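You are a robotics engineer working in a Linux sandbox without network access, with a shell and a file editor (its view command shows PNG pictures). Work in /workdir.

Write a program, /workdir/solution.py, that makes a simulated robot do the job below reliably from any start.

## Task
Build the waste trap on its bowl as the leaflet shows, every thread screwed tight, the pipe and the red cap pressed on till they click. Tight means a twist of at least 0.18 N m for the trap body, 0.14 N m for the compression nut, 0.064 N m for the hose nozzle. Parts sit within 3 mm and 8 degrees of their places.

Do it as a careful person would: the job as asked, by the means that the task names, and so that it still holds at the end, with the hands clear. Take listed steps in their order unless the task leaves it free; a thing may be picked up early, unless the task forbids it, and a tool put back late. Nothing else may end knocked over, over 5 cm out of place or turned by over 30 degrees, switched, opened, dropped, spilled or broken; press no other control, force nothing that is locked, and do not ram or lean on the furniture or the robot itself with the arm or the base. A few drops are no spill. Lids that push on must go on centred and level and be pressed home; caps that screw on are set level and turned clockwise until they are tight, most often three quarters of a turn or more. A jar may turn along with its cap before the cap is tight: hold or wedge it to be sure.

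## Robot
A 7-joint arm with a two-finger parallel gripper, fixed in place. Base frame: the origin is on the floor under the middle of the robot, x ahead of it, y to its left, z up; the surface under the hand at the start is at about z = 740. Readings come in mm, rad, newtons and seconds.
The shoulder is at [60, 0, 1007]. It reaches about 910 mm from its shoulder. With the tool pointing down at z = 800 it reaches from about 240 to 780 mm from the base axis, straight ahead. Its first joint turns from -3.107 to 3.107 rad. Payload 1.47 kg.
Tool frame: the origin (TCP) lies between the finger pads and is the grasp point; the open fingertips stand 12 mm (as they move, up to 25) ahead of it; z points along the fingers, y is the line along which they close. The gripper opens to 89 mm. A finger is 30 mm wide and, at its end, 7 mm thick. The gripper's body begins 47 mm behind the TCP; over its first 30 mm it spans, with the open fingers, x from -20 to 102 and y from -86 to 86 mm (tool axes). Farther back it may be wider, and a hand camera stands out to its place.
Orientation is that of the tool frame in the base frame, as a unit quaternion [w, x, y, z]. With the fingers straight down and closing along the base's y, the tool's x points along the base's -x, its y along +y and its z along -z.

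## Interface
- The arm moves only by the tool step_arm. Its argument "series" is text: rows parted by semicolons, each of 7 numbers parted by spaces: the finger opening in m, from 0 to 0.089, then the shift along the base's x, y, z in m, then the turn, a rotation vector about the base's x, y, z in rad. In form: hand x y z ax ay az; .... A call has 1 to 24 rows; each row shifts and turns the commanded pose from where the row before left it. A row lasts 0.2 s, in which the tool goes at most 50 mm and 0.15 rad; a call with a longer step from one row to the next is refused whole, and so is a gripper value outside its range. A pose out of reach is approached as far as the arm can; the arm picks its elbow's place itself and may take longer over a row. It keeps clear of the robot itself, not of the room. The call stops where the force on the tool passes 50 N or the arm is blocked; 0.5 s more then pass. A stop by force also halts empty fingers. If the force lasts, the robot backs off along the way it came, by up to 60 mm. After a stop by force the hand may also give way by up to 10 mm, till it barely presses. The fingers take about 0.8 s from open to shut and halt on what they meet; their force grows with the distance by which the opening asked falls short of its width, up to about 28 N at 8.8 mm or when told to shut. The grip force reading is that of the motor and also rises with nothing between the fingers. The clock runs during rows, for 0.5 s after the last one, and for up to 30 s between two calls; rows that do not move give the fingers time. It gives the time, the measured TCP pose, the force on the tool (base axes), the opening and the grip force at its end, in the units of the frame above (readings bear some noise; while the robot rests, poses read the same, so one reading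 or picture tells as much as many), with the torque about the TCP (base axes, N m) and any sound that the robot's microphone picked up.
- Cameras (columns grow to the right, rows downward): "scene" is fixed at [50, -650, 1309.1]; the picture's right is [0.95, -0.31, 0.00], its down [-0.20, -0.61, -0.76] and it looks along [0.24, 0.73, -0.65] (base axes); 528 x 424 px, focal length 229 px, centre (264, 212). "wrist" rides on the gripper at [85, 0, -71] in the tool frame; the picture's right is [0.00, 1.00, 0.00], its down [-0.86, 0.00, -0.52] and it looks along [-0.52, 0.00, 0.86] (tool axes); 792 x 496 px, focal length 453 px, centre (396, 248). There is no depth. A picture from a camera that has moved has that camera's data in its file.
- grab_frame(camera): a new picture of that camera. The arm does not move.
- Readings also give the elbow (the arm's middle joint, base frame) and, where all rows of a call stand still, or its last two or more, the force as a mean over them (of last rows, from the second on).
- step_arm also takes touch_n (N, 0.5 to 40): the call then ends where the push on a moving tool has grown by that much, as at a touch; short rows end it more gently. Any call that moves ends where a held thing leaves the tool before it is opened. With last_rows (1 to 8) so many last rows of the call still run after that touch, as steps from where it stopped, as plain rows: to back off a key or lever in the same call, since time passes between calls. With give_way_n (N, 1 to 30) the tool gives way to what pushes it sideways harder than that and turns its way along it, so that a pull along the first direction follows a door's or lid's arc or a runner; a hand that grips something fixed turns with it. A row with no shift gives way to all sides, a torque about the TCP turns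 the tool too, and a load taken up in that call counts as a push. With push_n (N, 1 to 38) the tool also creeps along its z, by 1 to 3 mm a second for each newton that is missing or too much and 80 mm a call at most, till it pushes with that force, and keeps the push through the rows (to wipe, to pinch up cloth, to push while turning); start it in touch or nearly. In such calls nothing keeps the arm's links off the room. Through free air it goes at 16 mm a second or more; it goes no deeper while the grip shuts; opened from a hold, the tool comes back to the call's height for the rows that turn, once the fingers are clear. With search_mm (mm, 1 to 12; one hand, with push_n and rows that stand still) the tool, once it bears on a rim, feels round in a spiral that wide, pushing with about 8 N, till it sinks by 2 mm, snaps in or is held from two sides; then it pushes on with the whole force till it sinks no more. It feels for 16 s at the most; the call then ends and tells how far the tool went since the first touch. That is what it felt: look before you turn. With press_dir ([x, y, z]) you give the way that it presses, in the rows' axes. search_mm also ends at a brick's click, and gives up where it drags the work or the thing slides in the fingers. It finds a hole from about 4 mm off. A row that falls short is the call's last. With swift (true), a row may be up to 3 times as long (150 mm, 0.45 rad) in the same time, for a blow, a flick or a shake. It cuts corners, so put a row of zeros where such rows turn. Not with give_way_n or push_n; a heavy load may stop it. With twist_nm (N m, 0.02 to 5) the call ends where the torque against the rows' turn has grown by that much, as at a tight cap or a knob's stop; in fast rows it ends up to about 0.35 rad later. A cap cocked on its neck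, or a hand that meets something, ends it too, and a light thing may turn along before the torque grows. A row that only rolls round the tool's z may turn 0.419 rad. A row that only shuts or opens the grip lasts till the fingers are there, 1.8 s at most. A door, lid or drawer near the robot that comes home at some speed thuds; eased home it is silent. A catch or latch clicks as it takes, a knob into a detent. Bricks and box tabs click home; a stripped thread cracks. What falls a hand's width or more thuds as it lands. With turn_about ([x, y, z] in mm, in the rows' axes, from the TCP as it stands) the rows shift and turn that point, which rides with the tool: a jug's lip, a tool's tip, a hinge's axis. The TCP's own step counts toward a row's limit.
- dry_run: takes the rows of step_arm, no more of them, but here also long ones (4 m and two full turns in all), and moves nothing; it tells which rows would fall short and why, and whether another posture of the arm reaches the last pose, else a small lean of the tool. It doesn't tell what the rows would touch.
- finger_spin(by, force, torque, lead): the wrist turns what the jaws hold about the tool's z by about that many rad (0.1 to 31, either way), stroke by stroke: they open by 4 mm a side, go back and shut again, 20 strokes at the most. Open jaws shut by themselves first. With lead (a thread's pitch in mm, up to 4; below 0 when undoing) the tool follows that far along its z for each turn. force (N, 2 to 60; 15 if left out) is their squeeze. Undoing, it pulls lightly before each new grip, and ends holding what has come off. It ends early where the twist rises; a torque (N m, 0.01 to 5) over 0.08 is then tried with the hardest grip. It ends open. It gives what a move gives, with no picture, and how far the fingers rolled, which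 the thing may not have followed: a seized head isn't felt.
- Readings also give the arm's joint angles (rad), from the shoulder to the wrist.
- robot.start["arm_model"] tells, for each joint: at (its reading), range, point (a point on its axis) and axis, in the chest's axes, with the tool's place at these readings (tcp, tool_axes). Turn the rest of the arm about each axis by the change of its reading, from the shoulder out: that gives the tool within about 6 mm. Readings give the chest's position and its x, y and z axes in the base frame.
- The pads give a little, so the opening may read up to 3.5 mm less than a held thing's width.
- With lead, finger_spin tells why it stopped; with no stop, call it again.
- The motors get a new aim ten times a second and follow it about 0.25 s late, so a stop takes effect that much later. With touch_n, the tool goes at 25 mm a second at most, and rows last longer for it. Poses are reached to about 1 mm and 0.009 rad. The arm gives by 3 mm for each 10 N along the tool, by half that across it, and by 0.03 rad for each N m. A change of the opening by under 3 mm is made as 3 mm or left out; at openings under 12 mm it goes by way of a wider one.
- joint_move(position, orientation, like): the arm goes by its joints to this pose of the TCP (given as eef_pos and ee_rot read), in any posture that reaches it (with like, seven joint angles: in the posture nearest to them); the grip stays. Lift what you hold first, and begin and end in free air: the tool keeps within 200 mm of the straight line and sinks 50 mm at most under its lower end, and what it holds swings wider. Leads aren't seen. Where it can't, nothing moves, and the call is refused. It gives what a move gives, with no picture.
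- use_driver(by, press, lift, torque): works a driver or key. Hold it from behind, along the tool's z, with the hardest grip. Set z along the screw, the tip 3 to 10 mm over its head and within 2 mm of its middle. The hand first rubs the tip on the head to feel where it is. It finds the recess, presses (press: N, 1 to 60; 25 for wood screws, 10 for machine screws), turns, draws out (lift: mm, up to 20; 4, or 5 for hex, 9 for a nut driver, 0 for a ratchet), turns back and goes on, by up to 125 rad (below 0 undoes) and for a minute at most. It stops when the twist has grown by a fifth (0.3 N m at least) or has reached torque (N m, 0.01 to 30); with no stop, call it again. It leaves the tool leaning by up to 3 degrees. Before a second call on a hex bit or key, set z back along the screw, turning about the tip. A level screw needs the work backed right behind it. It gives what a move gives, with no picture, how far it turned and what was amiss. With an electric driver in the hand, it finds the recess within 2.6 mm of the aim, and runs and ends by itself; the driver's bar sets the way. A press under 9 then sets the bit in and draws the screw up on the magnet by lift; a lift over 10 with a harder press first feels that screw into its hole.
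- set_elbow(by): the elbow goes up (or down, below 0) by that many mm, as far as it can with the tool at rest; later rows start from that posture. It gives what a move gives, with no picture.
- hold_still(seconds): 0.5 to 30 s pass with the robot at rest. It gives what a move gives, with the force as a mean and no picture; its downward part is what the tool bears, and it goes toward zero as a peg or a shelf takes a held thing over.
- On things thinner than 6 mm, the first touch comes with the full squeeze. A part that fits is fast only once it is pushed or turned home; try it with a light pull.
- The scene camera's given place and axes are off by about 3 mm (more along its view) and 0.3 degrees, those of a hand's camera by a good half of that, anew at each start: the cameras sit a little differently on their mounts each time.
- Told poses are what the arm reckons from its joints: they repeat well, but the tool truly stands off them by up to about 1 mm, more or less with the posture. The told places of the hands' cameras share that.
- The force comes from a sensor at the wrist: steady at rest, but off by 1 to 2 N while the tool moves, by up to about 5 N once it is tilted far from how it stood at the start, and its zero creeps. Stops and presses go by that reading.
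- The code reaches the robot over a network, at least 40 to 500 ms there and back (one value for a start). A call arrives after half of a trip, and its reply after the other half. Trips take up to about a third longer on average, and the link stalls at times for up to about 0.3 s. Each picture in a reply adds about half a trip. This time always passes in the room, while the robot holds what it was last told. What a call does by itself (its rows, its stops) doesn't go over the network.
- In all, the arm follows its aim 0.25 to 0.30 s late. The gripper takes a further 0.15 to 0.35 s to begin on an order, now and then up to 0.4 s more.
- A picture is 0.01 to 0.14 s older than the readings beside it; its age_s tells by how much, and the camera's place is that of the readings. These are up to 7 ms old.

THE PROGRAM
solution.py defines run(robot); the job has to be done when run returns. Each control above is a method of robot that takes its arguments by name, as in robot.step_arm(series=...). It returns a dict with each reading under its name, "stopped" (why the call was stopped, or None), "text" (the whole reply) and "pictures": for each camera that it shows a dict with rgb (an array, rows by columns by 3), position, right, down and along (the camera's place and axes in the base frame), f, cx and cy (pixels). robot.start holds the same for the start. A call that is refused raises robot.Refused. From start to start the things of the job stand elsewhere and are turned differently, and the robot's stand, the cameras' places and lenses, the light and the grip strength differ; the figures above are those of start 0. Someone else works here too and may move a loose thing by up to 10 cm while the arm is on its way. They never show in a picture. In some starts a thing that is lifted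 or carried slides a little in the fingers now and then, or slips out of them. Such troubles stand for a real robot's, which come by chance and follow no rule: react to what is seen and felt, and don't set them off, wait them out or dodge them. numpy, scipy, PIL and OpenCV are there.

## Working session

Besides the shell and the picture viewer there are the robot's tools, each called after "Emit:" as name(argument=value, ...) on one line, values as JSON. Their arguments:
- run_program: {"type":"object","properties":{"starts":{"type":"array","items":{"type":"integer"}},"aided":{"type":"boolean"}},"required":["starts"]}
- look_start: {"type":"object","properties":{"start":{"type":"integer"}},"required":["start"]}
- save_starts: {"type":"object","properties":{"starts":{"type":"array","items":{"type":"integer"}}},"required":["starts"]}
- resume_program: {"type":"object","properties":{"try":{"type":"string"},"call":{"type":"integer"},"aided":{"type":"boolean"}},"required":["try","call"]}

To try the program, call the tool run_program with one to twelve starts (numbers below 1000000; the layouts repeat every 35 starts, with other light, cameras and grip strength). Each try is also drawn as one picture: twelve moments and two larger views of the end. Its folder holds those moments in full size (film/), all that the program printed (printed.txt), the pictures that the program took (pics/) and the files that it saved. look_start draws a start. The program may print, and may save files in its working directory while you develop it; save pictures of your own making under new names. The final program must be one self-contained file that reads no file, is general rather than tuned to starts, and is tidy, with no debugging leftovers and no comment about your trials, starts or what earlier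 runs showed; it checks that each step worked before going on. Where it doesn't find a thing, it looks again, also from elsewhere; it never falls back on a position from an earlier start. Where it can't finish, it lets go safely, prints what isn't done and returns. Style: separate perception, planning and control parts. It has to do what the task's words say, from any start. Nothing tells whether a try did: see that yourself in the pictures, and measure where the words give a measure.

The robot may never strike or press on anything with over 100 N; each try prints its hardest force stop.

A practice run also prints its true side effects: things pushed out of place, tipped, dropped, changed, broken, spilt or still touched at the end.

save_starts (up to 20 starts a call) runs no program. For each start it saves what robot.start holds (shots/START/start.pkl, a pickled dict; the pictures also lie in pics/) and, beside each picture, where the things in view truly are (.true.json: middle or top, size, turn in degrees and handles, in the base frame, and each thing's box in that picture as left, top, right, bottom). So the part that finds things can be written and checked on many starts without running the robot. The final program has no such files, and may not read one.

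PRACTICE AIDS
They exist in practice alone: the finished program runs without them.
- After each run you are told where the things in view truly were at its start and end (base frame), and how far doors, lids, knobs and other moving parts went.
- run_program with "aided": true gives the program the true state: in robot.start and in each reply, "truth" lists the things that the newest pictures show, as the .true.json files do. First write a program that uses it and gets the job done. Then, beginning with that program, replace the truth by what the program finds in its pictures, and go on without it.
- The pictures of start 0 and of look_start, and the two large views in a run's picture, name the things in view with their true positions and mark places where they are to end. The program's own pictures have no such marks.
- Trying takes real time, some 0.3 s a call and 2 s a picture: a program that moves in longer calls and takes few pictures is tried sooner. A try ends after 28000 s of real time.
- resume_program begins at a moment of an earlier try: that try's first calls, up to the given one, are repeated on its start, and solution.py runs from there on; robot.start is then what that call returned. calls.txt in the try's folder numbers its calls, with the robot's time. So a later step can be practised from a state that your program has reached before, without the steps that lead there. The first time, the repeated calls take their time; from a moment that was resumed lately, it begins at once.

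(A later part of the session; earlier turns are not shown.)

```bash
cd /workdir; cat dev/src/26_parts*
```

```text
class Evidence:
    """Where a picture speaks for (+1) or against (-1) a part being there, and where it can't tell (0)."""

    def __init__(self, picture, part, world):
        self.picture, self.part = picture, part
        painted = picture.painted(part.paint)
        open_to_trap = ~self.blind(world.tower())
        if part.ring:       # the trap has none of a ring's paint, so a ring shows even in front of it
            open_to_trap |= cv2.dilate(painted.astype(np.uint8), np.ones((11, 11), np.uint8)) > 0
        known = picture.free & open_to_trap & ~self.blind(world.others(part), world.outline)
        murky = (picture.tones.max(-1) < np.log(50)) | (picture.paints == Paint.BROWN) & (part.paint == Paint.RED)
        self.signs = (np.where(painted, 1, np.where(murky, 0, -1)) * known).astype(np.float32)

    def blind(self, things, outline=None):
        """The pixels that show one of some things, or what lies beyond the table's outline."""
        picture = self.picture
        pixels = np.stack(np.meshgrid(*(np.arange(1.5, n, 4) for n in picture.size)), -1)
        eye, ends = picture.camera.p, picture.on_level(pixels, TABLE).reshape(-1, 3)
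        blind = np.zeros(len(ends), bool) if outline is None else inside_by(outline, ends) < 4
        for shape, pose in things:
            near = np.linalg.norm(np.cross(pose.apply(shape.middle) - eye, unit(ends - eye)), axis=1) < shape.radius + 2
            blind[near] |= shape.hides(pose.local(ends[near]), pose.local(eye))
        blind = cv2.dilate(blind.reshape(pixels.shape[:2]).astype(np.uint8), np.ones((3, 3), np.uint8))
        return cv2.resize(blind, tuple(picture.size), interpolation=cv2.INTER_NEAREST) > 0

    def field(self):
        """Distance from the painted patches (pixels, below 0 inside), its gradient, and the signs."""
        painted = cv2.medianBlur((self.signs > 0).astype(np.uint8), 3 if self.part.ring else 5)
        outside, inside = (np.minimum(cv2.distanceTransform(mask, cv2.DIST_L2, 5), 1e3) for mask in (1 - painted, painted))
        distance = cv2.GaussianBlur(outside - inside, (0, 0), 1.0)
        return np.dstack([distance, *np.gradient(distance)[::-1], np.abs(self.signs)])

    def outline_equations(self, pose, reach):
        """Rows, misses and weights that draw the part's outline onto the border of the paint."""
        picture = self.picture
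        points = pose.apply(self.part.shape.outline(pose.local(picture.camera.p), 2 * edge_spacing(picture, pose)))
        points = points[picture.shows(picture.project(points))]
        if not len(points):
            return np.zeros((0, 6)), np.zeros(0), np.zeros(0)
        pixels = picture.project(points)
        found = picture.sample(self.field, pixels[None])[0]
        distance, normals = found[:, 0], unit(found[:, 1:3])
        known = picture.sample(self.field, (pixels - (distance[:, None] - 2) * normals)[None])[0, :, 3]
        pull, reach = edge_gradients(picture, points, normals), reach * self.scale(pose.p)
        return np.hstack([pull, np.cross(points - pose.p, pull)]), -distance, known * found[:, 3] / (reach ** 2 + distance ** 2)

    def scale(self, point):
        """Pixels to the mm at a point."""
        return self.picture.f / max(self.picture.camera.local(point)[2], 30)

    def patch(self, pixel, cell, cells):
        """The signs round a pixel, averaged on a square grid of so many cells."""
        side = int(round(cell * cells))
        move = np.array([[1, 0, (side - 1) / 2 - pixel[0]], [0, 1, (side - 1) / 2 - pixel[1]]])
        return cv2.resize(cv2.warpAffine(self.signs, move, (side, side)), (cells, cells), interpolation=cv2.INTER_AREA)

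    def stencils(self, poses, pixel, fineness):
        """For each pose, weights on a grid round a pixel: positive on the part, negative next to it."""
        shape = self.part.shape
        spacing, cells = shape.radius / fineness, int(2.7 * fineness) + 6
        cell = spacing * self.scale(poses.apply([shape.middle])[:, 0].mean(0))
        pixels = self.picture.project(poses.apply(shape.cloud(0.8 * spacing)))
        at = np.clip(((pixels - pixel) / cell + cells / 2).astype(int), 0, cells - 1)
        masks = np.zeros((len(poses), cells, cells), np.uint8)
        masks[np.arange(len(poses))[:, None], at[..., 1], at[..., 0]] = 1
        rim = np.ones((2 * (fineness // 7) + 1,) * 2, np.uint8)
        around = np.array([cv2.dilate(mask, rim) for mask in masks]) - masks
        inner, outer = (m / np.maximum(m.sum((1, 2), keepdims=True), 1) for m in (masks, around))
        return ((inner - outer) / 2).astype(np.float32), cell

    def agreement(self, pose):
        """How well the part's outline at this pose agrees (-1 to 1), and the share of it that could be judged."""
        pixel = self.picture.project(pose.apply(self.part.shape.middle))
        if np.any(np.abs(pixel - self.picture.centre) > self.picture.size):
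            return 0.0, 0.0
        (stencil,), cell = self.stencils(Pose.stack([pose]), pixel, 40)
        patch = self.patch(pixel, cell, len(stencil))
        judged = np.sum(np.abs(stencil * patch))
        return np.sum(stencil * patch) / max(judged, 1e-6), judged

    def blobs(self):
        """Patches of the part's paint that are large enough: their middles and their reach, in pixels."""
        shape, mask = self.part.shape, (self.signs > 0).astype(np.uint8)
        scale = self.picture.f / (self.picture.camera.p[2] - TABLE)
        width = np.ones((int(3.5 * scale) + 1,) * 2, np.uint8)
        mask = cv2.morphologyEx(mask, cv2.MORPH_CLOSE if self.part.ring else cv2.MORPH_OPEN, width)
        boxes = cv2.connectedComponentsWithStats(mask)[2][1:]
        least = (shape.radius * scale) ** 2 * (0.25 if self.part.ring else 0.5)
        return [(np.array([x + w / 2, y + h / 2]) - 0.5, max(w, h) / 2) for x, y, w, h, area in boxes if area > least]

    def circles(self, pixel, reach, views):
        """Poses of a ring at any height and tilt, from ellipses through the paint at a blob; first those that fit all views best."""
        picture, radius = self.picture, np.mean(self.part.wall)
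        depth = cv2.distanceTransform((self.signs > 0).astype(np.uint8), cv2.DIST_L2, 5)
        ridge = np.argwhere(depth > np.maximum(cv2.dilate(depth, None) - 0.5, 0))[:, ::-1]
        rays = picture.rays(ridge[np.abs(ridge - pixel).max(1) < reach + 2])
        if len(rays) < 20:
            return []
        rings = circles_through(rays[np.random.default_rng(0).integers(len(rays), size=(4000, 5))], radius).shifted(picture.camera.p)
        rings = rings[np.abs(rings.p[:, 2] - TABLE - 100) < 110]
        lines = rings.apply(np.vstack([share * radius * heading(deg(np.arange(0, 360, 9))) for share in (1, 0.6)]))
        scores = np.zeros(len(rings))
        for view in views if len(rings) else ():
            apart = view.picture.sample(view.field, view.picture.project(lines))[..., 0] / view.scale(rings.p[0])
            scores += np.exp(-np.maximum(apart, 0) / 3) @ np.repeat([1, -0.5], 40) / 40 / len(views)
        kept = []
        for k in np.argsort(-scores)[:100]:
            pose = rings[k].backed(self.part.shape.height / 2)
            if scores[k] > 0.4 and not any(alike(self.part, pose, other, 0.2) for other in kept):
                kept.append(pose)
        return kept[:4]

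    def guesses(self, pixel, reach):
        """Resting poses whose outline fits best at a blob, the best first."""
        shape, turns = self.part.shape, rest_turns(self.part)
        points = shape.cloud(6) - shape.middle
        lift = -np.min(turns[:, 2] @ points.T, 1)
        found = []
        for floor in floors(self.part) if self.part.ring else [TABLE + SLAB / 2]:
            for first in range(0, len(turns), 200):
                R, heights = turns[first:first + 200], floor + lift[first:first + 200, None]
                poses = Pose(self.picture.on_level(pixel, heights) - R @ shape.middle, R)
                stencils, cell = self.stencils(poses, pixel, 14)
                slack = int(np.clip(reach / cell - 6, 6, 60))
                patch = self.patch(pixel, cell, stencils.shape[1] + 2 * slack)
                for k, stencil in enumerate(stencils):
                    _, score, _, at = cv2.minMaxLoc(cv2.matchTemplate(patch, stencil, cv2.TM_CCORR))
                    found.append((score, R[k], heights[k], pixel + (np.array(at) - slack) * cell))
        found.sort(key=lambda item: -item[0])
        kept = []
        for score, R, height, middle in found[:400]:
            columns = [0, 2] if self.part.keyed else [2]
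            if score > 0.25 and all(np.abs(R - other.R)[:, columns].max() > 0.4 for other in kept):
                kept.append(Pose(self.picture.on_level(middle, height) - R @ shape.middle, R))
        return kept[:12]


def circles_through(rays, radius):
    """For sets of five rays from the origin, the poses of the circles of a radius that meet them all."""
    x, y, z = np.moveaxis(rays, -1, 0)
    terms = np.linalg.svd(np.stack([x * x, 2 * x * y, 2 * x * z, y * y, 2 * y * z, z * z], -1))[2][:, -1]
    cones = terms[:, [[0, 1, 2], [1, 3, 4], [2, 4, 5]]]
    values, axes = np.linalg.eigh(-np.sign(np.linalg.det(cones))[:, None, None] * cones)
    real = (values[:, 0] < -1e-9) & (values[:, 1] > 1e-9)
    (low, middle, high), axes = values[real].T[..., None], axes[real]
    ahead = -np.sign(axes[:, 2:, 0]) * axes[:, :, 0] * np.sqrt((middle - low) / (high - low))
    aside = np.multiply.outer([1, -1], axes[:, :, 2] * np.sqrt((high - middle) / (high - low)))
    centres, normals = radius * (low * aside + high * ahead) / np.sqrt(-low * high), np.vstack(aside + ahead)
    normals *= np.sign(normals[:, 2:])
    return Pose(np.vstack(centres), turn(unit(np.cross(UP, normals)) * angle_between(UP, normals)[:, None]))


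@functools.lru_cache(maxsize=None)
def rest_turns(part):
    """Rotations that cover all the ways in which a part may lie."""
    axes = []
    for tilt in deg(np.arange(0, 76 if part.ring else 181, 15)):
        count = max(1, int(round(2 * np.pi * np.sin(tilt) / deg(15))))
        axes.extend(np.sin(tilt) * heading(2 * np.pi * np.arange(count) / count) + np.cos(tilt) * UP)
    rolls = yawed(deg(np.arange(0, 360, 18 if part.keyed else 360)))
    return np.concatenate([swing(UP, axis) @ rolls for axis in axes])


@dataclass
class Sighting:
    pose: Pose
    outline: float      # agreement of the outline with the paint
    sharpness: float    # share of the edges that were found
    merit: float        # for choosing among sightings of one part

    @property
    def good(self):
        return self.outline > 0.5 and self.sharpness > 0.25


ROUGH = doubt((15, 15, 10), (0.3, 0.3, 0.3))
CLOSE = doubt((2, 2, 2), (0.06, 0.06, 0.06))
SEATED = doubt((1.5, 1.5, 1), (0.01, 0.01, 0.06))
TURNING = doubt((0.3, 0.3, 0.3), (1e-4, 1e-4, 0.05))
LEVEL = doubt((4, 4, 0.4), (1e-4, 1e-4, 0.1))


def floors(part):
    """The heights at which a part may stand: table, board, and for a ring its peg."""
    return TABLE + np.array([0, SLAB, PEG] if part.ring else [0, SLAB])


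def draw_in(guess, evidences, firmness):
    """Moves a rough guess till its outline lies on the border of the paint."""
    pose = guess
    for reach in (6, 5, 4, 3, 2, 1.5, 1, 1):
        found = [evidence.outline_equations(pose, reach) for evidence in evidences]
        pose = fit_step(pose, guess, firmness, *(np.concatenate(column) for column in zip(*found)))
    return pose


def edge_support(shape, pose, pictures, covers):
    """How many of a shape's edges the pictures bear out, less those they don't, in lengths of its girth."""
    weights = np.concatenate([edge_equations(picture, shape, pose, 1.5, covers)[2] for picture in pictures])
    return np.sum(weights - 0.3) / sum(2 * np.pi * shape.radius / edge_spacing(picture, pose) for picture in pictures)


def appraise(part, guess, evidences, covers, firmness, reaches=(4, 3, 2, 1.5)):
    """Fits a part's edges from a close guess, and tells how well the pictures bear the result out."""
    pictures = [evidence.picture for evidence in evidences]
    pose, sharpness = refine(part.shape, guess, pictures, firmness, reaches, covers)
    agreement, judged = np.array([evidence.agreement(pose) for evidence in evidences]).T
    outline = np.sum(agreement * judged) / max(judged.sum(), 0.45 * len(evidences))
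    return Sighting(pose, outline, sharpness, outline + 0.4 * edge_support(part.shape, pose, pictures, covers))


def paint_share(part, pose, pictures, covers):
    """The share of a part's surface in view that has its paint."""
    shape, votes = part.shape, []
    for picture in pictures:
        eye = pose.local(picture.camera.p)
        points = shape.cloud(max(2, round(shape.radius / 12)))
        points = points + 0.3 * unit(eye - points)
        points = pose.apply(points[~shape.hides(points, eye)])
        for other, at in covers:
            points = points[~other.hides(at.local(points), at.local(picture.camera.p))]
        pixels = picture.project(points)
        u, v = np.round(pixels[picture.shows(pixels)]).astype(int).T
        votes.extend(picture.painted(part.paint)[v, u])
    return np.sum(votes) / (len(votes) + 10)


def sight_mounted(part, guess, pictures, tower):
    """Fits a part that is on the trap, where its outline doesn't stand out from a plain ground."""
    pose, sharpness = refine(part.shape, guess, pictures, doubt((2, 2, 2), (0.1, 0.1, 0.15)), (9, 6, 4, 3, 2, 1.5), tower)
    share = paint_share(part, pose, pictures, tower)
    return Sighting(pose, share, sharpness, share + 0.4 * edge_support(part.shape, pose, pictures, tower))


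def alike(part, a, b, within):
    columns = [0, 2] if part.keyed else [2]
    return np.abs(a.R - b.R)[:, columns].max() < within and np.linalg.norm(a.p - b.p) < 40 * within


def sightings_from(part, guesses, evidences, covers, world):
    """Works rough guesses out. One that stands nearly on end is also tried squarely on each floor."""
    shape, drawn = part.shape, []
    for guess in guesses:
        pose = draw_in(guess, evidences, ROUGH)
        if not any(alike(part, pose, other, 0.08) for other in drawn):
            drawn.append(pose)
    found = [appraise(part, pose, evidences, covers, CLOSE) for pose in drawn]
    best = max(found, key=lambda sighting: sighting.outline, default=None)
    if best is not None and abs(best.pose.axis[2]) > 0.75 and part is not INLET:
        centre, points = best.pose.apply(shape.middle), best.pose.apply(shape.cloud(6))
        props = world.covers(part) if part.ring else world.obstacles(part)
        propped = world.from_slab_edges(points).min() < 3 or clearance(points, props) < 3
        for floor, axis in itertools.product(floors(part), (UP,) if part.ring else (UP, -UP)):
            R = swing(best.pose.axis, axis) @ best.pose.R
            guess = Pose([*centre[:2], floor + shape.height / 2] - R @ shape.middle, R)
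            found.append(appraise(part, draw_in(guess, evidences, LEVEL), evidences, covers, LEVEL))
            found[-1].merit += 0.05 if propped else 0.2
    for sighting in found:
        gap = world.gap(part, sighting.pose)
        sighting.merit -= 0.03 * max(abs(gap) - 2, 0) * (gap < 0 or not part.ring)
    return [sighting for sighting in found if sighting.good and -8 < world.gap(part, sighting.pose) < 25]


def search(part, pictures, world):
    """Looks for a loose part all over some pictures. Gives the best sighting, or None."""
    covers, last = world.covers(part), world.loose.get(part)
    evidences = [Evidence(picture, part, world) for picture in pictures]
    blobs = [(evidence, *blob) for evidence in evidences for blob in evidence.blobs()]

    def cut(evidence, pixel, reach):
        """How badly the frame, the fingers and other things cut into the view of a blob."""
        seen = np.abs(evidence.patch(pixel, max(reach, 8) / 3, 8)).mean()
        return 1 - seen + 0.1 * np.linalg.norm(pixel - evidence.picture.centre) / evidence.picture.f

    done, sightings = [], []
    for evidence, pixel, reach in sorted(blobs, key=lambda blob: cut(*blob)):
        place = evidence.picture.on_level(pixel, TABLE + 25)
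        if any(flat_distance(place, other) < part.shape.radius + 10 for other in done):
            continue
        done.append(place)
        views = sorted((e for e in evidences if e.picture.shows(e.picture.project(place))),
                       key=lambda e: cut(e, e.picture.project(place), reach))[:3] or [evidence]
        near = [(shape, pose) for shape, pose in covers if flat_distance(pose.p, place) < shape.radius + 120]
        known = [last] if last is not None and flat_distance(last.p, place) < 1.5 * part.shape.radius + 15 else []
        circles = evidence.circles(pixel, reach, views) if part.ring else []
        sightings += sightings_from(part, known + circles + evidence.guesses(pixel, reach), views, near, world)
    return max(sightings, key=lambda sighting: sighting.merit, default=None)


def read_hold(part, hold, tool, picture):
    """How a part truly sits in the fingers. Flat pads let it slide and turn between them, but no more."""
    shape, last, sideways, by_wall = part.shape, tool @ hold, tool.R[:, 1], part.by_wall(picture.opening)
    along = last.axis if abs(sideways @ last.axis) < 0.7 else tool.axis
    axes = np.column_stack([unit(np.cross(sideways, along)), unit(sideways - along * (sideways @ along)), along])
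    firmness = doubt((2, 1.5, 1.5), (0.1, 0.1, 0.1), axes) if by_wall else doubt((2.5, 0.25, 2), (0.005, 0.06, 0.1), axes)
    pads = tool.p + 18 * tool.axis

    def merit(fit):
        pose, sharpness = fit
        moved = np.linalg.norm(pose.apply(shape.middle) - last.apply(shape.middle)) + 20 * angle_between(pose.axis, last.axis)
        return sharpness + 0.5 * paint_share(part, pose, [picture], [(fingers(round(picture.opening)), tool)]) - 0.004 * moved

    def best_of(guesses):
        return max((refine(shape, guess, [picture], firmness, (10, 7, 5, 3, 2, 1.5)) for guess in guesses), key=merit)

    near = best_of(last.shifted(axes @ [x, 0, z]) for x, z in ((0, 0), (-3.5, 0), (3.5, 0), (0, -3.5), (0, 3.5)))
    slides = [last.turned(turn(angle * sideways), pads).shifted(tool.R @ [x, 0, z])
              for angle in deg([-24, -12, 0, 12, 24]) for x in (-8, -4, 0, 4, 8) for z in (-4, 0, 4, 8)]
    slides += [last.turned(turn(angle * tool.R[:, 0]), pads) for angle in deg([-24, -16, -8, 8, 16, 24]) if by_wall]
    far = best_of(sorted(slides, key=lambda guess: -refine(shape, guess, [picture], firmness, (5,))[1])[:4])
    return tool.inverse() @ (far if merit(far) > merit(near) + 0.05 else near)[0]
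```

```bash
cd /workdir; cat dev/src/28_world*
```

```text
class World:
    """What is known to be on the table."""

    def __init__(self):
        self.lens = Lens()
        self.outline = None     # corners of the table top
        self.boards = []        # pairs of shape and pose: the boards and their pegs
        self.leaflet = []       # likewise
        self.stand = None
        self.built = {}         # parts on the trap, with their poses in the stand's frame
        self.perched = {}       # likewise the part that is on the trap, but has not been found to be home yet
        self.loose = {}         # other parts, with their poses
        self.left = {}          # parts that have left the hand and not been seen since, with their poses at that time

    def tower(self):
        return [(BOWL, self.stand), (LUG, self.stand)] + [(part.shape, self.stand @ pose) for part, pose in self.built.items()]

    def slabs(self):
        """The flat things on which parts may stand."""
        return [thing for thing in self.boards if thing[0] is BOARD] + [(PLATE, self.stand)]

    def overhangs(self, points):
        """How far points lie outside each slab, seen from above."""
        return np.array([np.max(np.abs(pose.local(points))[..., :2] - shape.pieces[0].half[:2], -1) for shape, pose in self.slabs()])

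    def floor(self, points):
        return TABLE + SLAB * (self.overhangs(points).min(0) < 0)

    def from_slab_edges(self, points):
        return np.abs(self.overhangs(points)).min(0)

    def gap(self, part, pose):
        """How far a part is from anything that it could rest on: the table, the slabs and the trap."""
        points = pose.apply(part.shape.cloud(6))
        return min(clearance(points, self.slabs() + self.tower()), points[:, 2].min() - TABLE)

    def others(self, but=None):
        """The leaflet and the parts that are not home yet."""
        parts = {**self.loose, **{part: self.stand @ pose for part, pose in self.perched.items()}}
        return self.leaflet + [(part.shape, pose) for part, pose in parts.items() if part is not but]

    def covers(self, but=None):
        """The things that may hide a part, or be taken for one."""
        return self.others(but) + self.tower()

    def obstacles(self, but=None):
        return self.covers(but) + [thing for thing in self.boards if thing[0] is not BOARD]

    def top(self):
        """A height that nothing but the leaflet stands over, not even a part that has been lost from sight."""
        tops = [pose.apply(shape.cloud(8))[:, 2].max() for shape, pose in self.covers()[len(self.leaflet):]]
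        return max(*tops, TABLE + SLAB + 2 * PIPE.radius)

    def whole(self):
        """The stand and the trap so far as one shape."""
        return joined((STAND, Pose()), *((part.shape, pose) for part, pose in self.built.items() if not part.ring))

    def host(self):
        """The upper end of the trap so far as one shape, and the pose of its frame in the stand's."""
        rigid = [part for part in self.built if not part.ring]
        if not rigid:
            return STAND, Pose()
        base = [part for part in rigid if part.keyed][-1]
        frame = self.built[base]
        return joined(*((part.shape, frame.inverse() @ self.built[part]) for part in rigid[rigid.index(base):])), frame

    def home(self, part):
        """Where a part belongs, in the stand's frame. What goes on the pipe goes by the pipe as it truly stands."""
        if INLET in self.built and part is not INLET:
            return self.built[INLET] @ INLET.seat.inverse() @ part.seat
        return part.seat

    def seat(self, part):
        return self.stand @ self.home(part)

    def entered(self, part, pose):
        """Whether a part sits far enough on the trap to be screwed or pressed home from there."""
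        seat = self.seat(part)
        highest = 0.6 * part.mouth if part.clicks else part.thread + 2.3 if part.aslant else part.mouth + 2
        return flat_distance(pose.p, seat.p) < 3.5 and pose.p[2] - seat.p[2] < highest and pose.tilt < deg(25 if part.ring else 9)

    def branches(self):
        return [pose.apply(piece.cloud(8)) for part, pose in self.built.items() for piece in part.shape.pieces[1:]]

    def read_layout(self, pictures, opening):
        """Finds the table, the boards, the stand and the leaflet in a survey, and sets the camera right by them."""
        self.lens.balance(pictures)
        centre = np.mean([picture.camera.p for picture in pictures], 0)
        raised, ground = (Ground(pictures, height, centre, 900) for height in (TABLE + SLAB, TABLE))
        boards, stand = find_boards(pictures, raised), find_stand(pictures, raised, self.branches())
        if stand is None:
            return False
        self.boards, self.stand = boards, stand
        *slabs, (_, self.stand) = calibrate(self.lens, pictures, self.slabs(), opening)
        self.boards = [(shape, Pose([*slabs[k // 2][1].p[:2], TABLE], pose.R)) for k, (shape, pose) in enumerate(boards)]
        self.stand.p[2] = TABLE
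        self.outline = find_table(ground, self.slabs())
        leaflet = find_leaflet(pictures, ground, self.outline)
        self.leaflet = self.leaflet if leaflet is None else [(LEAFLET, leaflet)]
        return True

    def read_parts(self, pictures, parts):
        """Finds loose parts afresh, the large ones first so that no small one is seen in them."""
        for part in parts:
            self.loose.pop(part, None)
        for part in sorted(parts, key=lambda part: (part.ring, -part.shape.radius)):
            sighting = search(part, pictures, self)
            if sighting:
                self.loose[part] = sighting.pose

    def read_stand(self, pictures):
        """Finds the stand anew in pictures taken round its last place."""
        stand = find_stand(pictures, Ground(pictures, TABLE + SLAB, self.stand.p, 300), self.branches())
        if stand is None:
            return False
        stand, sharpness = refine(self.whole(), stand, pictures, doubt((3, 3, 1), (1e-4, 1e-4, 0.03)), (6, 4, 3, 2, 1.5))
        if sharpness > 0.25:
            self.stand = stand
        return sharpness > 0.25

    def track_stand(self, pictures, covers):
        """Follows the stand through a small shift, going by the top of the trap in the end. False if it isn't there."""
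        if self.stand_has_moved(pictures):
            return False
        firmness = doubt((3, 3, 0.5), (1e-4, 1e-4, 0.03))
        stand, sharpness = refine(self.whole(), self.stand, pictures, firmness, (10, 7, 5, 3, 2), covers)
        if sharpness < 0.2:
            return False
        shape, frame = self.host()
        top = refine(shape, stand @ frame, pictures, doubt((0.7, 0.7, 0.3), (1e-4, 1e-4, 1e-3)), (3, 2, 1.5), covers)[0]
        self.stand = top @ frame.inverse()
        return True

    def recheck(self, part, picture):
        """A loose part's pose as mended by one close picture, or None if it doesn't show there."""
        covers, pose = self.covers(part), self.loose[part]
        firmness = doubt((1.5, 1.5, 0.4), (1e-4, 1e-4, 0.03)) if pose.tilt % np.pi < 1e-2 else doubt((1.5, 1.5, 1), (0.02,) * 3)
        evidence = Evidence(picture, part, self)
        pose, sharpness = refine(part.shape, pose, [picture], firmness, (8, 6, 4, 3, 2, 1.5), covers)
        agreement, judged = evidence.agreement(pose)
        if judged > 0.25 and agreement < 0.35:
            return None
        self.loose[part] = pose if sharpness > 0.2 else self.loose[part]
        return self.loose[part]

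    def read_on_trap(self, part, yaw, pictures):
        """The best sighting of a part on top of the trap, be it home or not, or None. A keyed one is likely at a yaw."""
        seat, tower = Pose(self.seat(part).p, yawed(yaw)), self.tower()
        shifts = [part.mouth * share * UP for share in np.linspace(0, 1, int(part.mouth / 8) + 2)]
        shifts += [(part.mouth + 2) * UP + 6 * out for out in heading(deg([0, 90, 180, 270]))]
        found = [sight_mounted(part, seat.shifted(shift), pictures, tower) for shift in shifts]
        found[0].merit += 0.03
        best = max(found, key=lambda sighting: sighting.merit)
        for angles in (np.arange(0, 360, 20), np.arange(-12, 13, 3)) if part.keyed else ():
            found = [sight_mounted(part, best.pose @ Pose(R=yawed(a)), pictures, tower) for a in deg(angles)]
            best = max(found, key=lambda sighting: sighting.merit)
        return best if best.merit > (0.7 if part.paint == Paint.GREY else 0.45) else None

    def read_yaws(self, pictures):
        """Mends the yaws of the keyed parts on the trap."""
        for part, pose in self.built.items():
            if part.keyed:
                covers = [thing for thing in self.tower() if thing[0] is not part.shape]
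                guesses = [self.stand @ pose @ Pose(R=yawed(a)) for a in deg([0, -4, 4])]
                fits = [refine(part.shape, guess, pictures, TURNING, (6, 4, 3, 2), covers) for guess in guesses]
                self.built[part] = Pose(pose.p, yawed(max(fits, key=lambda fit: fit[1])[0].yaw - self.stand.yaw))

    def stand_has_moved(self, pictures):
        """Whether the pictures show table where the stand's plate should be."""
        points, bare = self.stand.apply(Block((-64, 64), (-64, 64), (SLAB, SLAB + 0.1)).cloud(8)), []
        for picture in pictures:
            pixels = picture.project(points)
            u, v = np.round(pixels[picture.shows(pixels)]).astype(int).T
            bare.extend(picture.paints[v, u] == Paint.CLOTH)
        return np.sum(bare) > 8 + 0.02 * len(bare)

    def moved_parts(self, pictures, but):
        """The loose parts that the pictures should show in their places, but don't."""
        moved = []
        for part, pose in self.loose.items():
            if part is not but:
                verdicts = [Evidence(picture, part, self).agreement(pose) for picture in pictures]
                agreements = [agreement for agreement, judged in verdicts if judged > 0.5]
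                if agreements and max(agreements) < 0.3:
                    moved.append(part)
        return moved
```

```bash
cd /workdir; cat dev/src/60_job*
```

```text
# ======================================================================================
# The job
# ======================================================================================

class Scout:
    """Takes the camera to things, and keeps the world up to date with what it shows."""

    MOST_SURVEYS = 8
    NEAR, FAR = 250, 430        # distances to look from

    def __init__(self, hand):
        self.hand, self.arm, self.planner, self.world = hand, hand.arm, hand.planner, hand.world
        self.surveys = 0

    def survey(self):
        """Looks the whole table over."""
        if self.surveys == self.MOST_SURVEYS:
            raise Setback('it is nowhere on the table')
        world, pictures, tools = self.world, [], self.planner.sweep(self.surveys % 2)
        self.surveys += 1
        self.arm.set_opening(89)
        for tool, q, reached in zip(tools, *self.planner.chain.solve(tools)):
            if reached:
                if pictures or world.stand is None:
                    self.arm.go_by_joints(tool, q)
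                else:
                    self.hand.travel(tool, q)
                pictures.append(self.hand.picture())
        if not world.read_layout(pictures, self.arm.width):
            raise Setback("the bowl's stand is not to be seen")
        world.read_parts(pictures, [part for part in PARTS if part not in world.built])

    def look_at(self, target, distance, but=None):
        """Two pictures of a point, from well apart."""
        pictures = []
        for tool, q in self.planner.views(target, distance, but, self.hand.grasp is not None):
            self.hand.travel(tool, q)
            pictures.append(self.hand.picture(past_load=True))
        return pictures

    def find_stand(self):
        """Finds the stand after it has been moved."""
        for distance in (370, 430, 490):
            pictures = self.look_at(self.world.stand.p + 40 * UP, distance)
            if pictures and self.world.read_stand(pictures):
                return
        raise Setback("the bowl's stand is not to be seen")

    def locate(self, part):
        """Finds a part from close by: on the trap if it left the hand there, else on the table."""
        world = self.world
        if part not in world.perched and part in world.left and flat_distance(world.left[part].p, world.seat(part).p) < 45:
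            world.perched[part] = Pose(world.home(part).p, yawed(world.left[part].yaw - world.stand.yaw))
        pose = self.inspect(part) if part in world.perched else None
        return self.find_loose(part) if pose is None else pose

    def find_loose(self, part):
        """Looks for a part where it was, then round there, then all over the table."""
        world, distance, surveys = self.world, self.NEAR, self.surveys
        self.arm.set_opening(89)
        target = self.last_place(part)
        for _ in range(8):
            if target is None:
                if self.surveys > surveys + 1:
                    break
                self.survey()
                target, distance = self.last_place(part) if part in world.loose else None, self.NEAR
                continue
            pictures = self.look_at(target, distance, part)
            if world.stand_has_moved(pictures):
                self.find_stand()
            world.read_parts(pictures, world.moved_parts(pictures, part))
            sighting = search(part, pictures, world)
            if sighting:
                world.loose[part] = sighting.pose
                if distance == self.NEAR and flat_distance(self.last_place(part), target) < 60:
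                    world.left.pop(part, None)
                    return sighting.pose
                target, distance = self.last_place(part), self.NEAR
            else:
                world.loose.pop(part, None)
                self.planner.failed.extend(picture.tool for picture in pictures)
                target, distance = (target if distance == self.NEAR else None), self.FAR
        raise Setback('it is not to be seen')

    def last_place(self, part):
        if part in self.world.loose:
            return self.world.loose[part].apply(part.shape.middle)
        if part in self.world.left:
            return np.array([*self.world.left[part].apply(part.shape.middle)[:2], TABLE + 2 * SLAB])
        return None

    def confirm(self, part):
        """Looks at a part once more from the standoff."""
        pose = self.world.recheck(part, self.hand.picture())
        if pose is None:
            raise Setback('it is no longer where it was')
        return pose

    def measure_hold(self, picture):
        grasp = self.hand.grasp
        grasp.hold = read_hold(grasp.part, grasp.hold, self.arm.pose, picture)

    def inspect(self, part):
        """The pose of the part that was put on the trap, or None if it isn't there."""
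        world = self.world
        self.arm.set_opening(89)
        for _ in range(2):
            pictures = self.look_at(world.seat(part).apply(part.shape.middle), 210, part)
            if pictures and world.track_stand(pictures, [(part.shape, world.stand @ world.perched[part])]):
                world.read_yaws(pictures)
                sighting = world.read_on_trap(part, (world.stand @ world.perched.pop(part)).yaw, pictures)
                if sighting:
                    world.perched[part] = world.stand.inverse() @ sighting.pose
                return sighting and sighting.pose
            self.find_stand()
        raise Setback('the trap could not be measured')

    def sight_trap(self, part):
        """Measures the trap, with a part on it, from where the hand is."""
        picture = self.hand.picture()
        if not self.world.track_stand([picture], [(part.shape, self.world.stand @ self.world.perched[part])]):
            raise Setback('the trap has been moved')
        return picture


class Job:
    """Builds the trap, part by part."""

    TRIES = 10              # for each part
    CLICK_FORCE = 46.0      # a push fit goes home under less than this
    THUMB_FORCE = 12.0      # to press down what has no click to pass

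    def __init__(self, robot):
        self.arm, self.world = Arm(robot), World()
        self.planner = Planner(Chain(robot.start), self.world)
        self.hand = Hand(self.arm, self.planner)
        self.scout = Scout(self.hand)
        self.clicks = 0         # how many clicks had been heard when the part at hand was picked up
        self.doubts = 0         # how often it has been taken home and yet not seen to sit right

    def run(self):
        for part in PARTS:
            if not self.fit(part):
                break
        self.stand_clear()
        left = [part.name for part in PARTS if part not in self.world.built]
        print('Not done: ' + ', '.join(left) + '.' if left else 'The trap is built.')

    def fit(self, part):
        """Gets a part home. After a setback it goes on from how things then stand."""
        self.planner.failed.clear()
        self.doubts = 0
        for _ in range(self.TRIES):
            try:
                self.bring(part)
                self.finish(part)
                return True
            except Setback as setback:
                print(f'{part.name}: {setback}')
                self.recover()
        return False

    def recover(self):
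        """Backs off, and sets down what the hand still holds."""
        hand, planner = self.hand, self.planner
        if self.world.stand is None:
            return
        try:
            if hand.grasp and hand.grasp.part in self.world.perched:
                hand.let_go()
            hand.back_off()
            if hand.grasp:
                part, pose = hand.grasp.part, hand.held
                turns = [resting_turn(hand.grasp, tilts) for tilts in ([0], [part.laid, -part.laid], [np.pi])][part is INLET:]
                rests = (planner.resting_place(hand.grasp, R, planner.spots(part, pose.p)) for R in [*turns, pose.R])
                rest = next((rest for rest in rests if rest is not None), None)
                if rest is not None:
                    self.put_down(rest)
        except Setback as setback:
            print(setback)

    def stand_clear(self):
        """Leaves the hand empty and well over everything."""
        arm, hand = self.arm, self.hand
        if self.world.stand is None:
            return
        try:
            if hand.grasp:
                hand.touch_down(arm.aim.shifted(-10 * UP), 3, arm.pose.p[2] - TABLE)
                hand.let_go()
            q = self.planner.raised(arm.q, self.world.top() + 80, arm.opening, None)
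            if q is not None:
                hand.go_over(self.planner.chain.forward(q)[0][0], q)
        except Setback as setback:
            print(setback)

    # ---- from the table to the trap

    def bring(self, part):
        """Gets a part onto the trap, after turning it or fetching it nearer if need be."""
        for _ in range(4):
            if self.hand.grasp:
                break
            pose = self.scout.locate(part)
            if self.world.entered(part, pose):
                self.world.loose.pop(part, None)
                self.world.perched[part] = self.world.stand.inverse() @ pose
                return
            self.world.loose[part] = pose
            transfer = self.planner.transfer(part, pose, self.arm.q)
            if transfer is None:
                self.shove(part)
                continue
            self.pick(transfer.grasp)
            if transfer.rest is not None:
                self.put_down(transfer.rest)
        if self.hand.grasp is None:
            raise Setback('it does not come to lie as it should')
        self.set_on()

    def shove(self, part):
        """Slides a part that can't be gripped where it lies to a better place."""
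        pose = self.world.loose[part]
        self.planner.failed.clear()
        stroke = self.planner.shove(part, pose, self.arm.q)
        if stroke is None:
            raise Setback('there is no way to grip it')
        tool, shift = stroke
        self.arm.set_opening(0)
        self.hand.travel(tool.backed(STANDOFF))
        self.hand.shove(tool, shift)
        self.world.loose[part] = pose.shifted(shift)

    def pick(self, grasp):
        part, hand = grasp.part, self.hand
        self.arm.set_opening(grasp.opening)
        hand.travel(grasp.tool(self.world.loose[part]).backed(STANDOFF))
        hand.close_on(grasp, self.planner.above_floor(grasp, self.scout.confirm(part)))
        hand.lift()
        self.clicks = self.arm.clicks
        self.scout.measure_hold(hand.picture())

    def put_down(self, rest):
        hand = self.hand
        hand.travel(hand.grasp.tool(rest).shifted(30 * UP))
        self.scout.measure_hold(hand.picture())
        hand.set_down(rest)

    def hover(self):
        """Holds the part over its seat, and measures both. Gives the pose that it would have on the seat."""
        hand, world, grasp = self.hand, self.world, self.hand.grasp
        part = grasp.part
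        for _ in range(5):
            pose = self.planner.over_seat(grasp)
            if pose is None:
                raise Setback('the trap is out of reach in this grasp')
            hand.travel(grasp.tool(pose).shifted((part.mouth + HOVER) * UP))
            picture, pose = hand.picture(), world.stand.inverse() @ pose
            self.scout.measure_hold(picture)
            held = hand.held
            if not world.track_stand([picture], [(part.shape, held)]):
                self.scout.find_stand()
            elif flat_distance(held.p, (world.stand @ pose).p) < 5 and held.tilt < deg(5):
                return world.stand @ pose
        raise Setback('the trap could not be measured')

    def lower(self, seat):
        """Lowers the held part onto the trap. Gives whether it has met the trap as it should."""
        hand, grasp, part = self.hand, self.hand.grasp, self.hand.grasp.part
        if part.clicks or part.aslant and not hand.upright:
            tool = grasp.tool(seat.shifted((4 if part is INLET else max(part.thread - 2, 0)) * UP))
            entry = grasp.tool(seat.shifted(part.mouth * UP))
            if hand.touch_down(entry, 3, entry.p[2] - tool.p[2]) is not None:
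                hand.press(15 if part is INLET else 6, tool.p[2] + 2)
            return self.world.entered(part, hand.held) and not self.world.stand_has_moved([hand.picture()])
        entry, dip = seat.shifted(part.mouth * UP), 0.0
        if grasp.by_wall:       # its far side dips, and the more so if a leaning hand's outer finger would meet the trap first
            dip = deg(4) + 0.6 * max(angle_between(grasp.hold.axis, -UP) - part.lean, 0) * (part is not SEAL)
            entry = entry.turned(turn(dip * unit(np.cross(grasp.tool(entry).p - entry.p, UP))), entry.p)
        over = hand.touch_down(grasp.tool(entry), 1.5 if part.ring else 3, 7)
        return over is not None and over < (2 + 15 * dip if grasp.by_wall else 3 if part.ring else 1.5)

    def set_on(self):
        """Puts the held part on the trap, as far as this grasp takes it."""
        arm, hand, world, part = self.arm, self.hand, self.world, self.hand.grasp.part
        for _ in range(3):
            seat, height = self.hover(), arm.aim.p[2]
            if self.lower(seat):
                pose = world.stand.inverse() @ hand.held
                if part.ring:
                    hand.let_go()
                if not (part.ring and hand.grasp):
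                    world.perched[part] = pose
                    return
            arm.shift((height - arm.aim.p[2]) * UP, 4)
        raise Setback('it does not go on')

    # ---- home

    def finish(self, part):
        """Takes the part that sits on the trap home, and checks the result."""
        world = self.world
        (self.screw_home if part.thread else self.press_home)(part)
        world.perched[part] = world.home(part)
        seen = self.scout.inspect(part)
        if seen is None:
            raise Setback('it is not on the trap')
        miss = world.seat(part).inverse() @ seen
        slack = 2.5 if self.doubts < 3 else 4.0     # what stays so after being taken home again and again is the camera's error
        if np.hypot(*miss.p[:2]) > slack or not -5 < miss.p[2] < slack or miss.tilt > deg(2.4 * slack):
            self.doubts += 1
            raise Setback('it does not sit as it should')
        if part.keyed and abs(miss.yaw - part.lead_in) > deg(4.5 if part.thread else 7):
            if part.thread:
                self.planner.overrun -= np.clip(miss.yaw - part.lead_in, -deg(6), deg(6)) / 2
                self.regrasp(part)
                self.hand.unscrew()
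            raise Setback('it does not face as it should')
        del world.perched[part]
        world.built[part] = world.home(part) @ Pose(R=yawed(miss.yaw * part.keyed))

    def regrasp(self, part, roll=0.0):
        """Takes the part that sits on the trap from straight above, with room for a roll."""
        arm, hand, world, (radius, height) = self.arm, self.hand, self.world, part.grip
        hand.let_go()
        opening, pose = 2 * radius + Hand.REGRIP, Pose(world.perched[part].p, yawed(world.perched[part].yaw))
        tool = self.planner.from_above(part, opening, world.stand @ pose, height, roll)
        if tool is None:
            raise Setback('the trap is out of reach')
        arm.set_opening(opening)
        hand.travel(tool.backed(STANDOFF))
        grasp = Grasp(part, tool.inverse() @ world.stand @ pose, 2 * radius, opening)
        picture = self.scout.sight_trap(part)
        seen = refine(part.shape, world.stand @ pose, [picture], SEATED, (7, 5, 3, 2, 1.5))[0]
        hand.close_on(grasp, Pose(seen.p, yawed(seen.yaw if part.keyed else (world.stand @ pose).yaw)))

    def screw_home(self, part):
        """Screws a part tight. One that has only just been set on has all its thread to go; else its height tells."""
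        arm, hand, world = self.arm, self.hand, self.world
        height = min(world.perched[part].p[2] - world.home(part).p[2], part.thread)
        free = THREAD_ANGLE - 0.45 if hand.grasp else THREAD_ANGLE * max(height - 1.5, 0) / part.thread
        if hand.grasp is None or not hand.upright:
            self.regrasp(part)
        hand.press(3, arm.pose.p[2] - 4)
        if not hand.screw(free):
            raise Setback('it did not come tight')
        hand.let_go()

    def face(self, part):
        """Turns a part that sits loosely on the trap to its mark. It springs back a little when it is let go."""
        hand, world = self.hand, self.world
        for _ in range(4):
            seen = self.scout.inspect(part)
            if seen is None or not world.entered(part, seen):
                raise Setback('it is not on the trap')
            roll = wrap(seen.yaw - world.seat(part).yaw)
            if abs(roll) < deg(2):
                return
            self.regrasp(part, roll)
            hand.turn_by(wrap(hand.held.yaw - world.seat(part).yaw) + np.sign(roll) * deg(1.5), 0.1, hand.held.p, 0, twist_nm=0.5)
            world.perched[part] = world.stand.inverse() @ hand.held
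            hand.let_go()
        if abs(roll) > deg(5):
            raise Setback('it does not turn')

    def press_home(self, part):
        """Presses a part down: a push fit till it clicks, and a ring till it lies flat."""
        arm = self.arm
        self.hand.let_go()
        if part.keyed and arm.clicks == self.clicks:
            self.face(part)
        if part.clicks:
            wanted = self.CLICK_FORCE if arm.clicks == self.clicks else self.THUMB_FORCE
            force, _ = self.thumb(part, wanted)
            if arm.clicks == self.clicks and force < wanted - 2:
                raise Setback('it did not click')
        elif not any(self.thumb(part, self.THUMB_FORCE, across)[1] < 2
                     for across in heading(bearing(arm.pose.R[:, 1]) + deg([0, 90, 45, 135]))):
            raise Setback('it does not go down')

    def thumb(self, part, force, across=None):
        """Presses the part on the trap down with the fingertips, unless it is felt to lie flat already.

        Gives the force, and how far over its seat it then is.
        """
        arm, hand, world = self.arm, self.hand, self.world
        planned, (opening, height) = world.seat(part), part.thumb
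        tool = self.planner.from_above(part, opening, planned, height, across=across)
        if tool is None:
            raise Setback('the trap is out of reach')
        arm.set_opening(opening)
        hand.travel(tool.backed(30))
        self.scout.sight_trap(part)
        tool = tool.shifted(world.seat(part).p - planned.p)
        over = hand.touch_down(tool, 2, 6)
        if over is None or part.clicks and over > 0.6 * part.mouth:
            raise Setback('the fingers did not meet it where they should')
        force = hand.press(force, tool.p[2] - 10, till_click=part.clicks) if part.clicks or over > 1 else 0
        over = arm.pose.p[2] - tool.p[2]
        hand.withdraw(30)
        return force, over


def run(robot):
    Job(robot).run()
```

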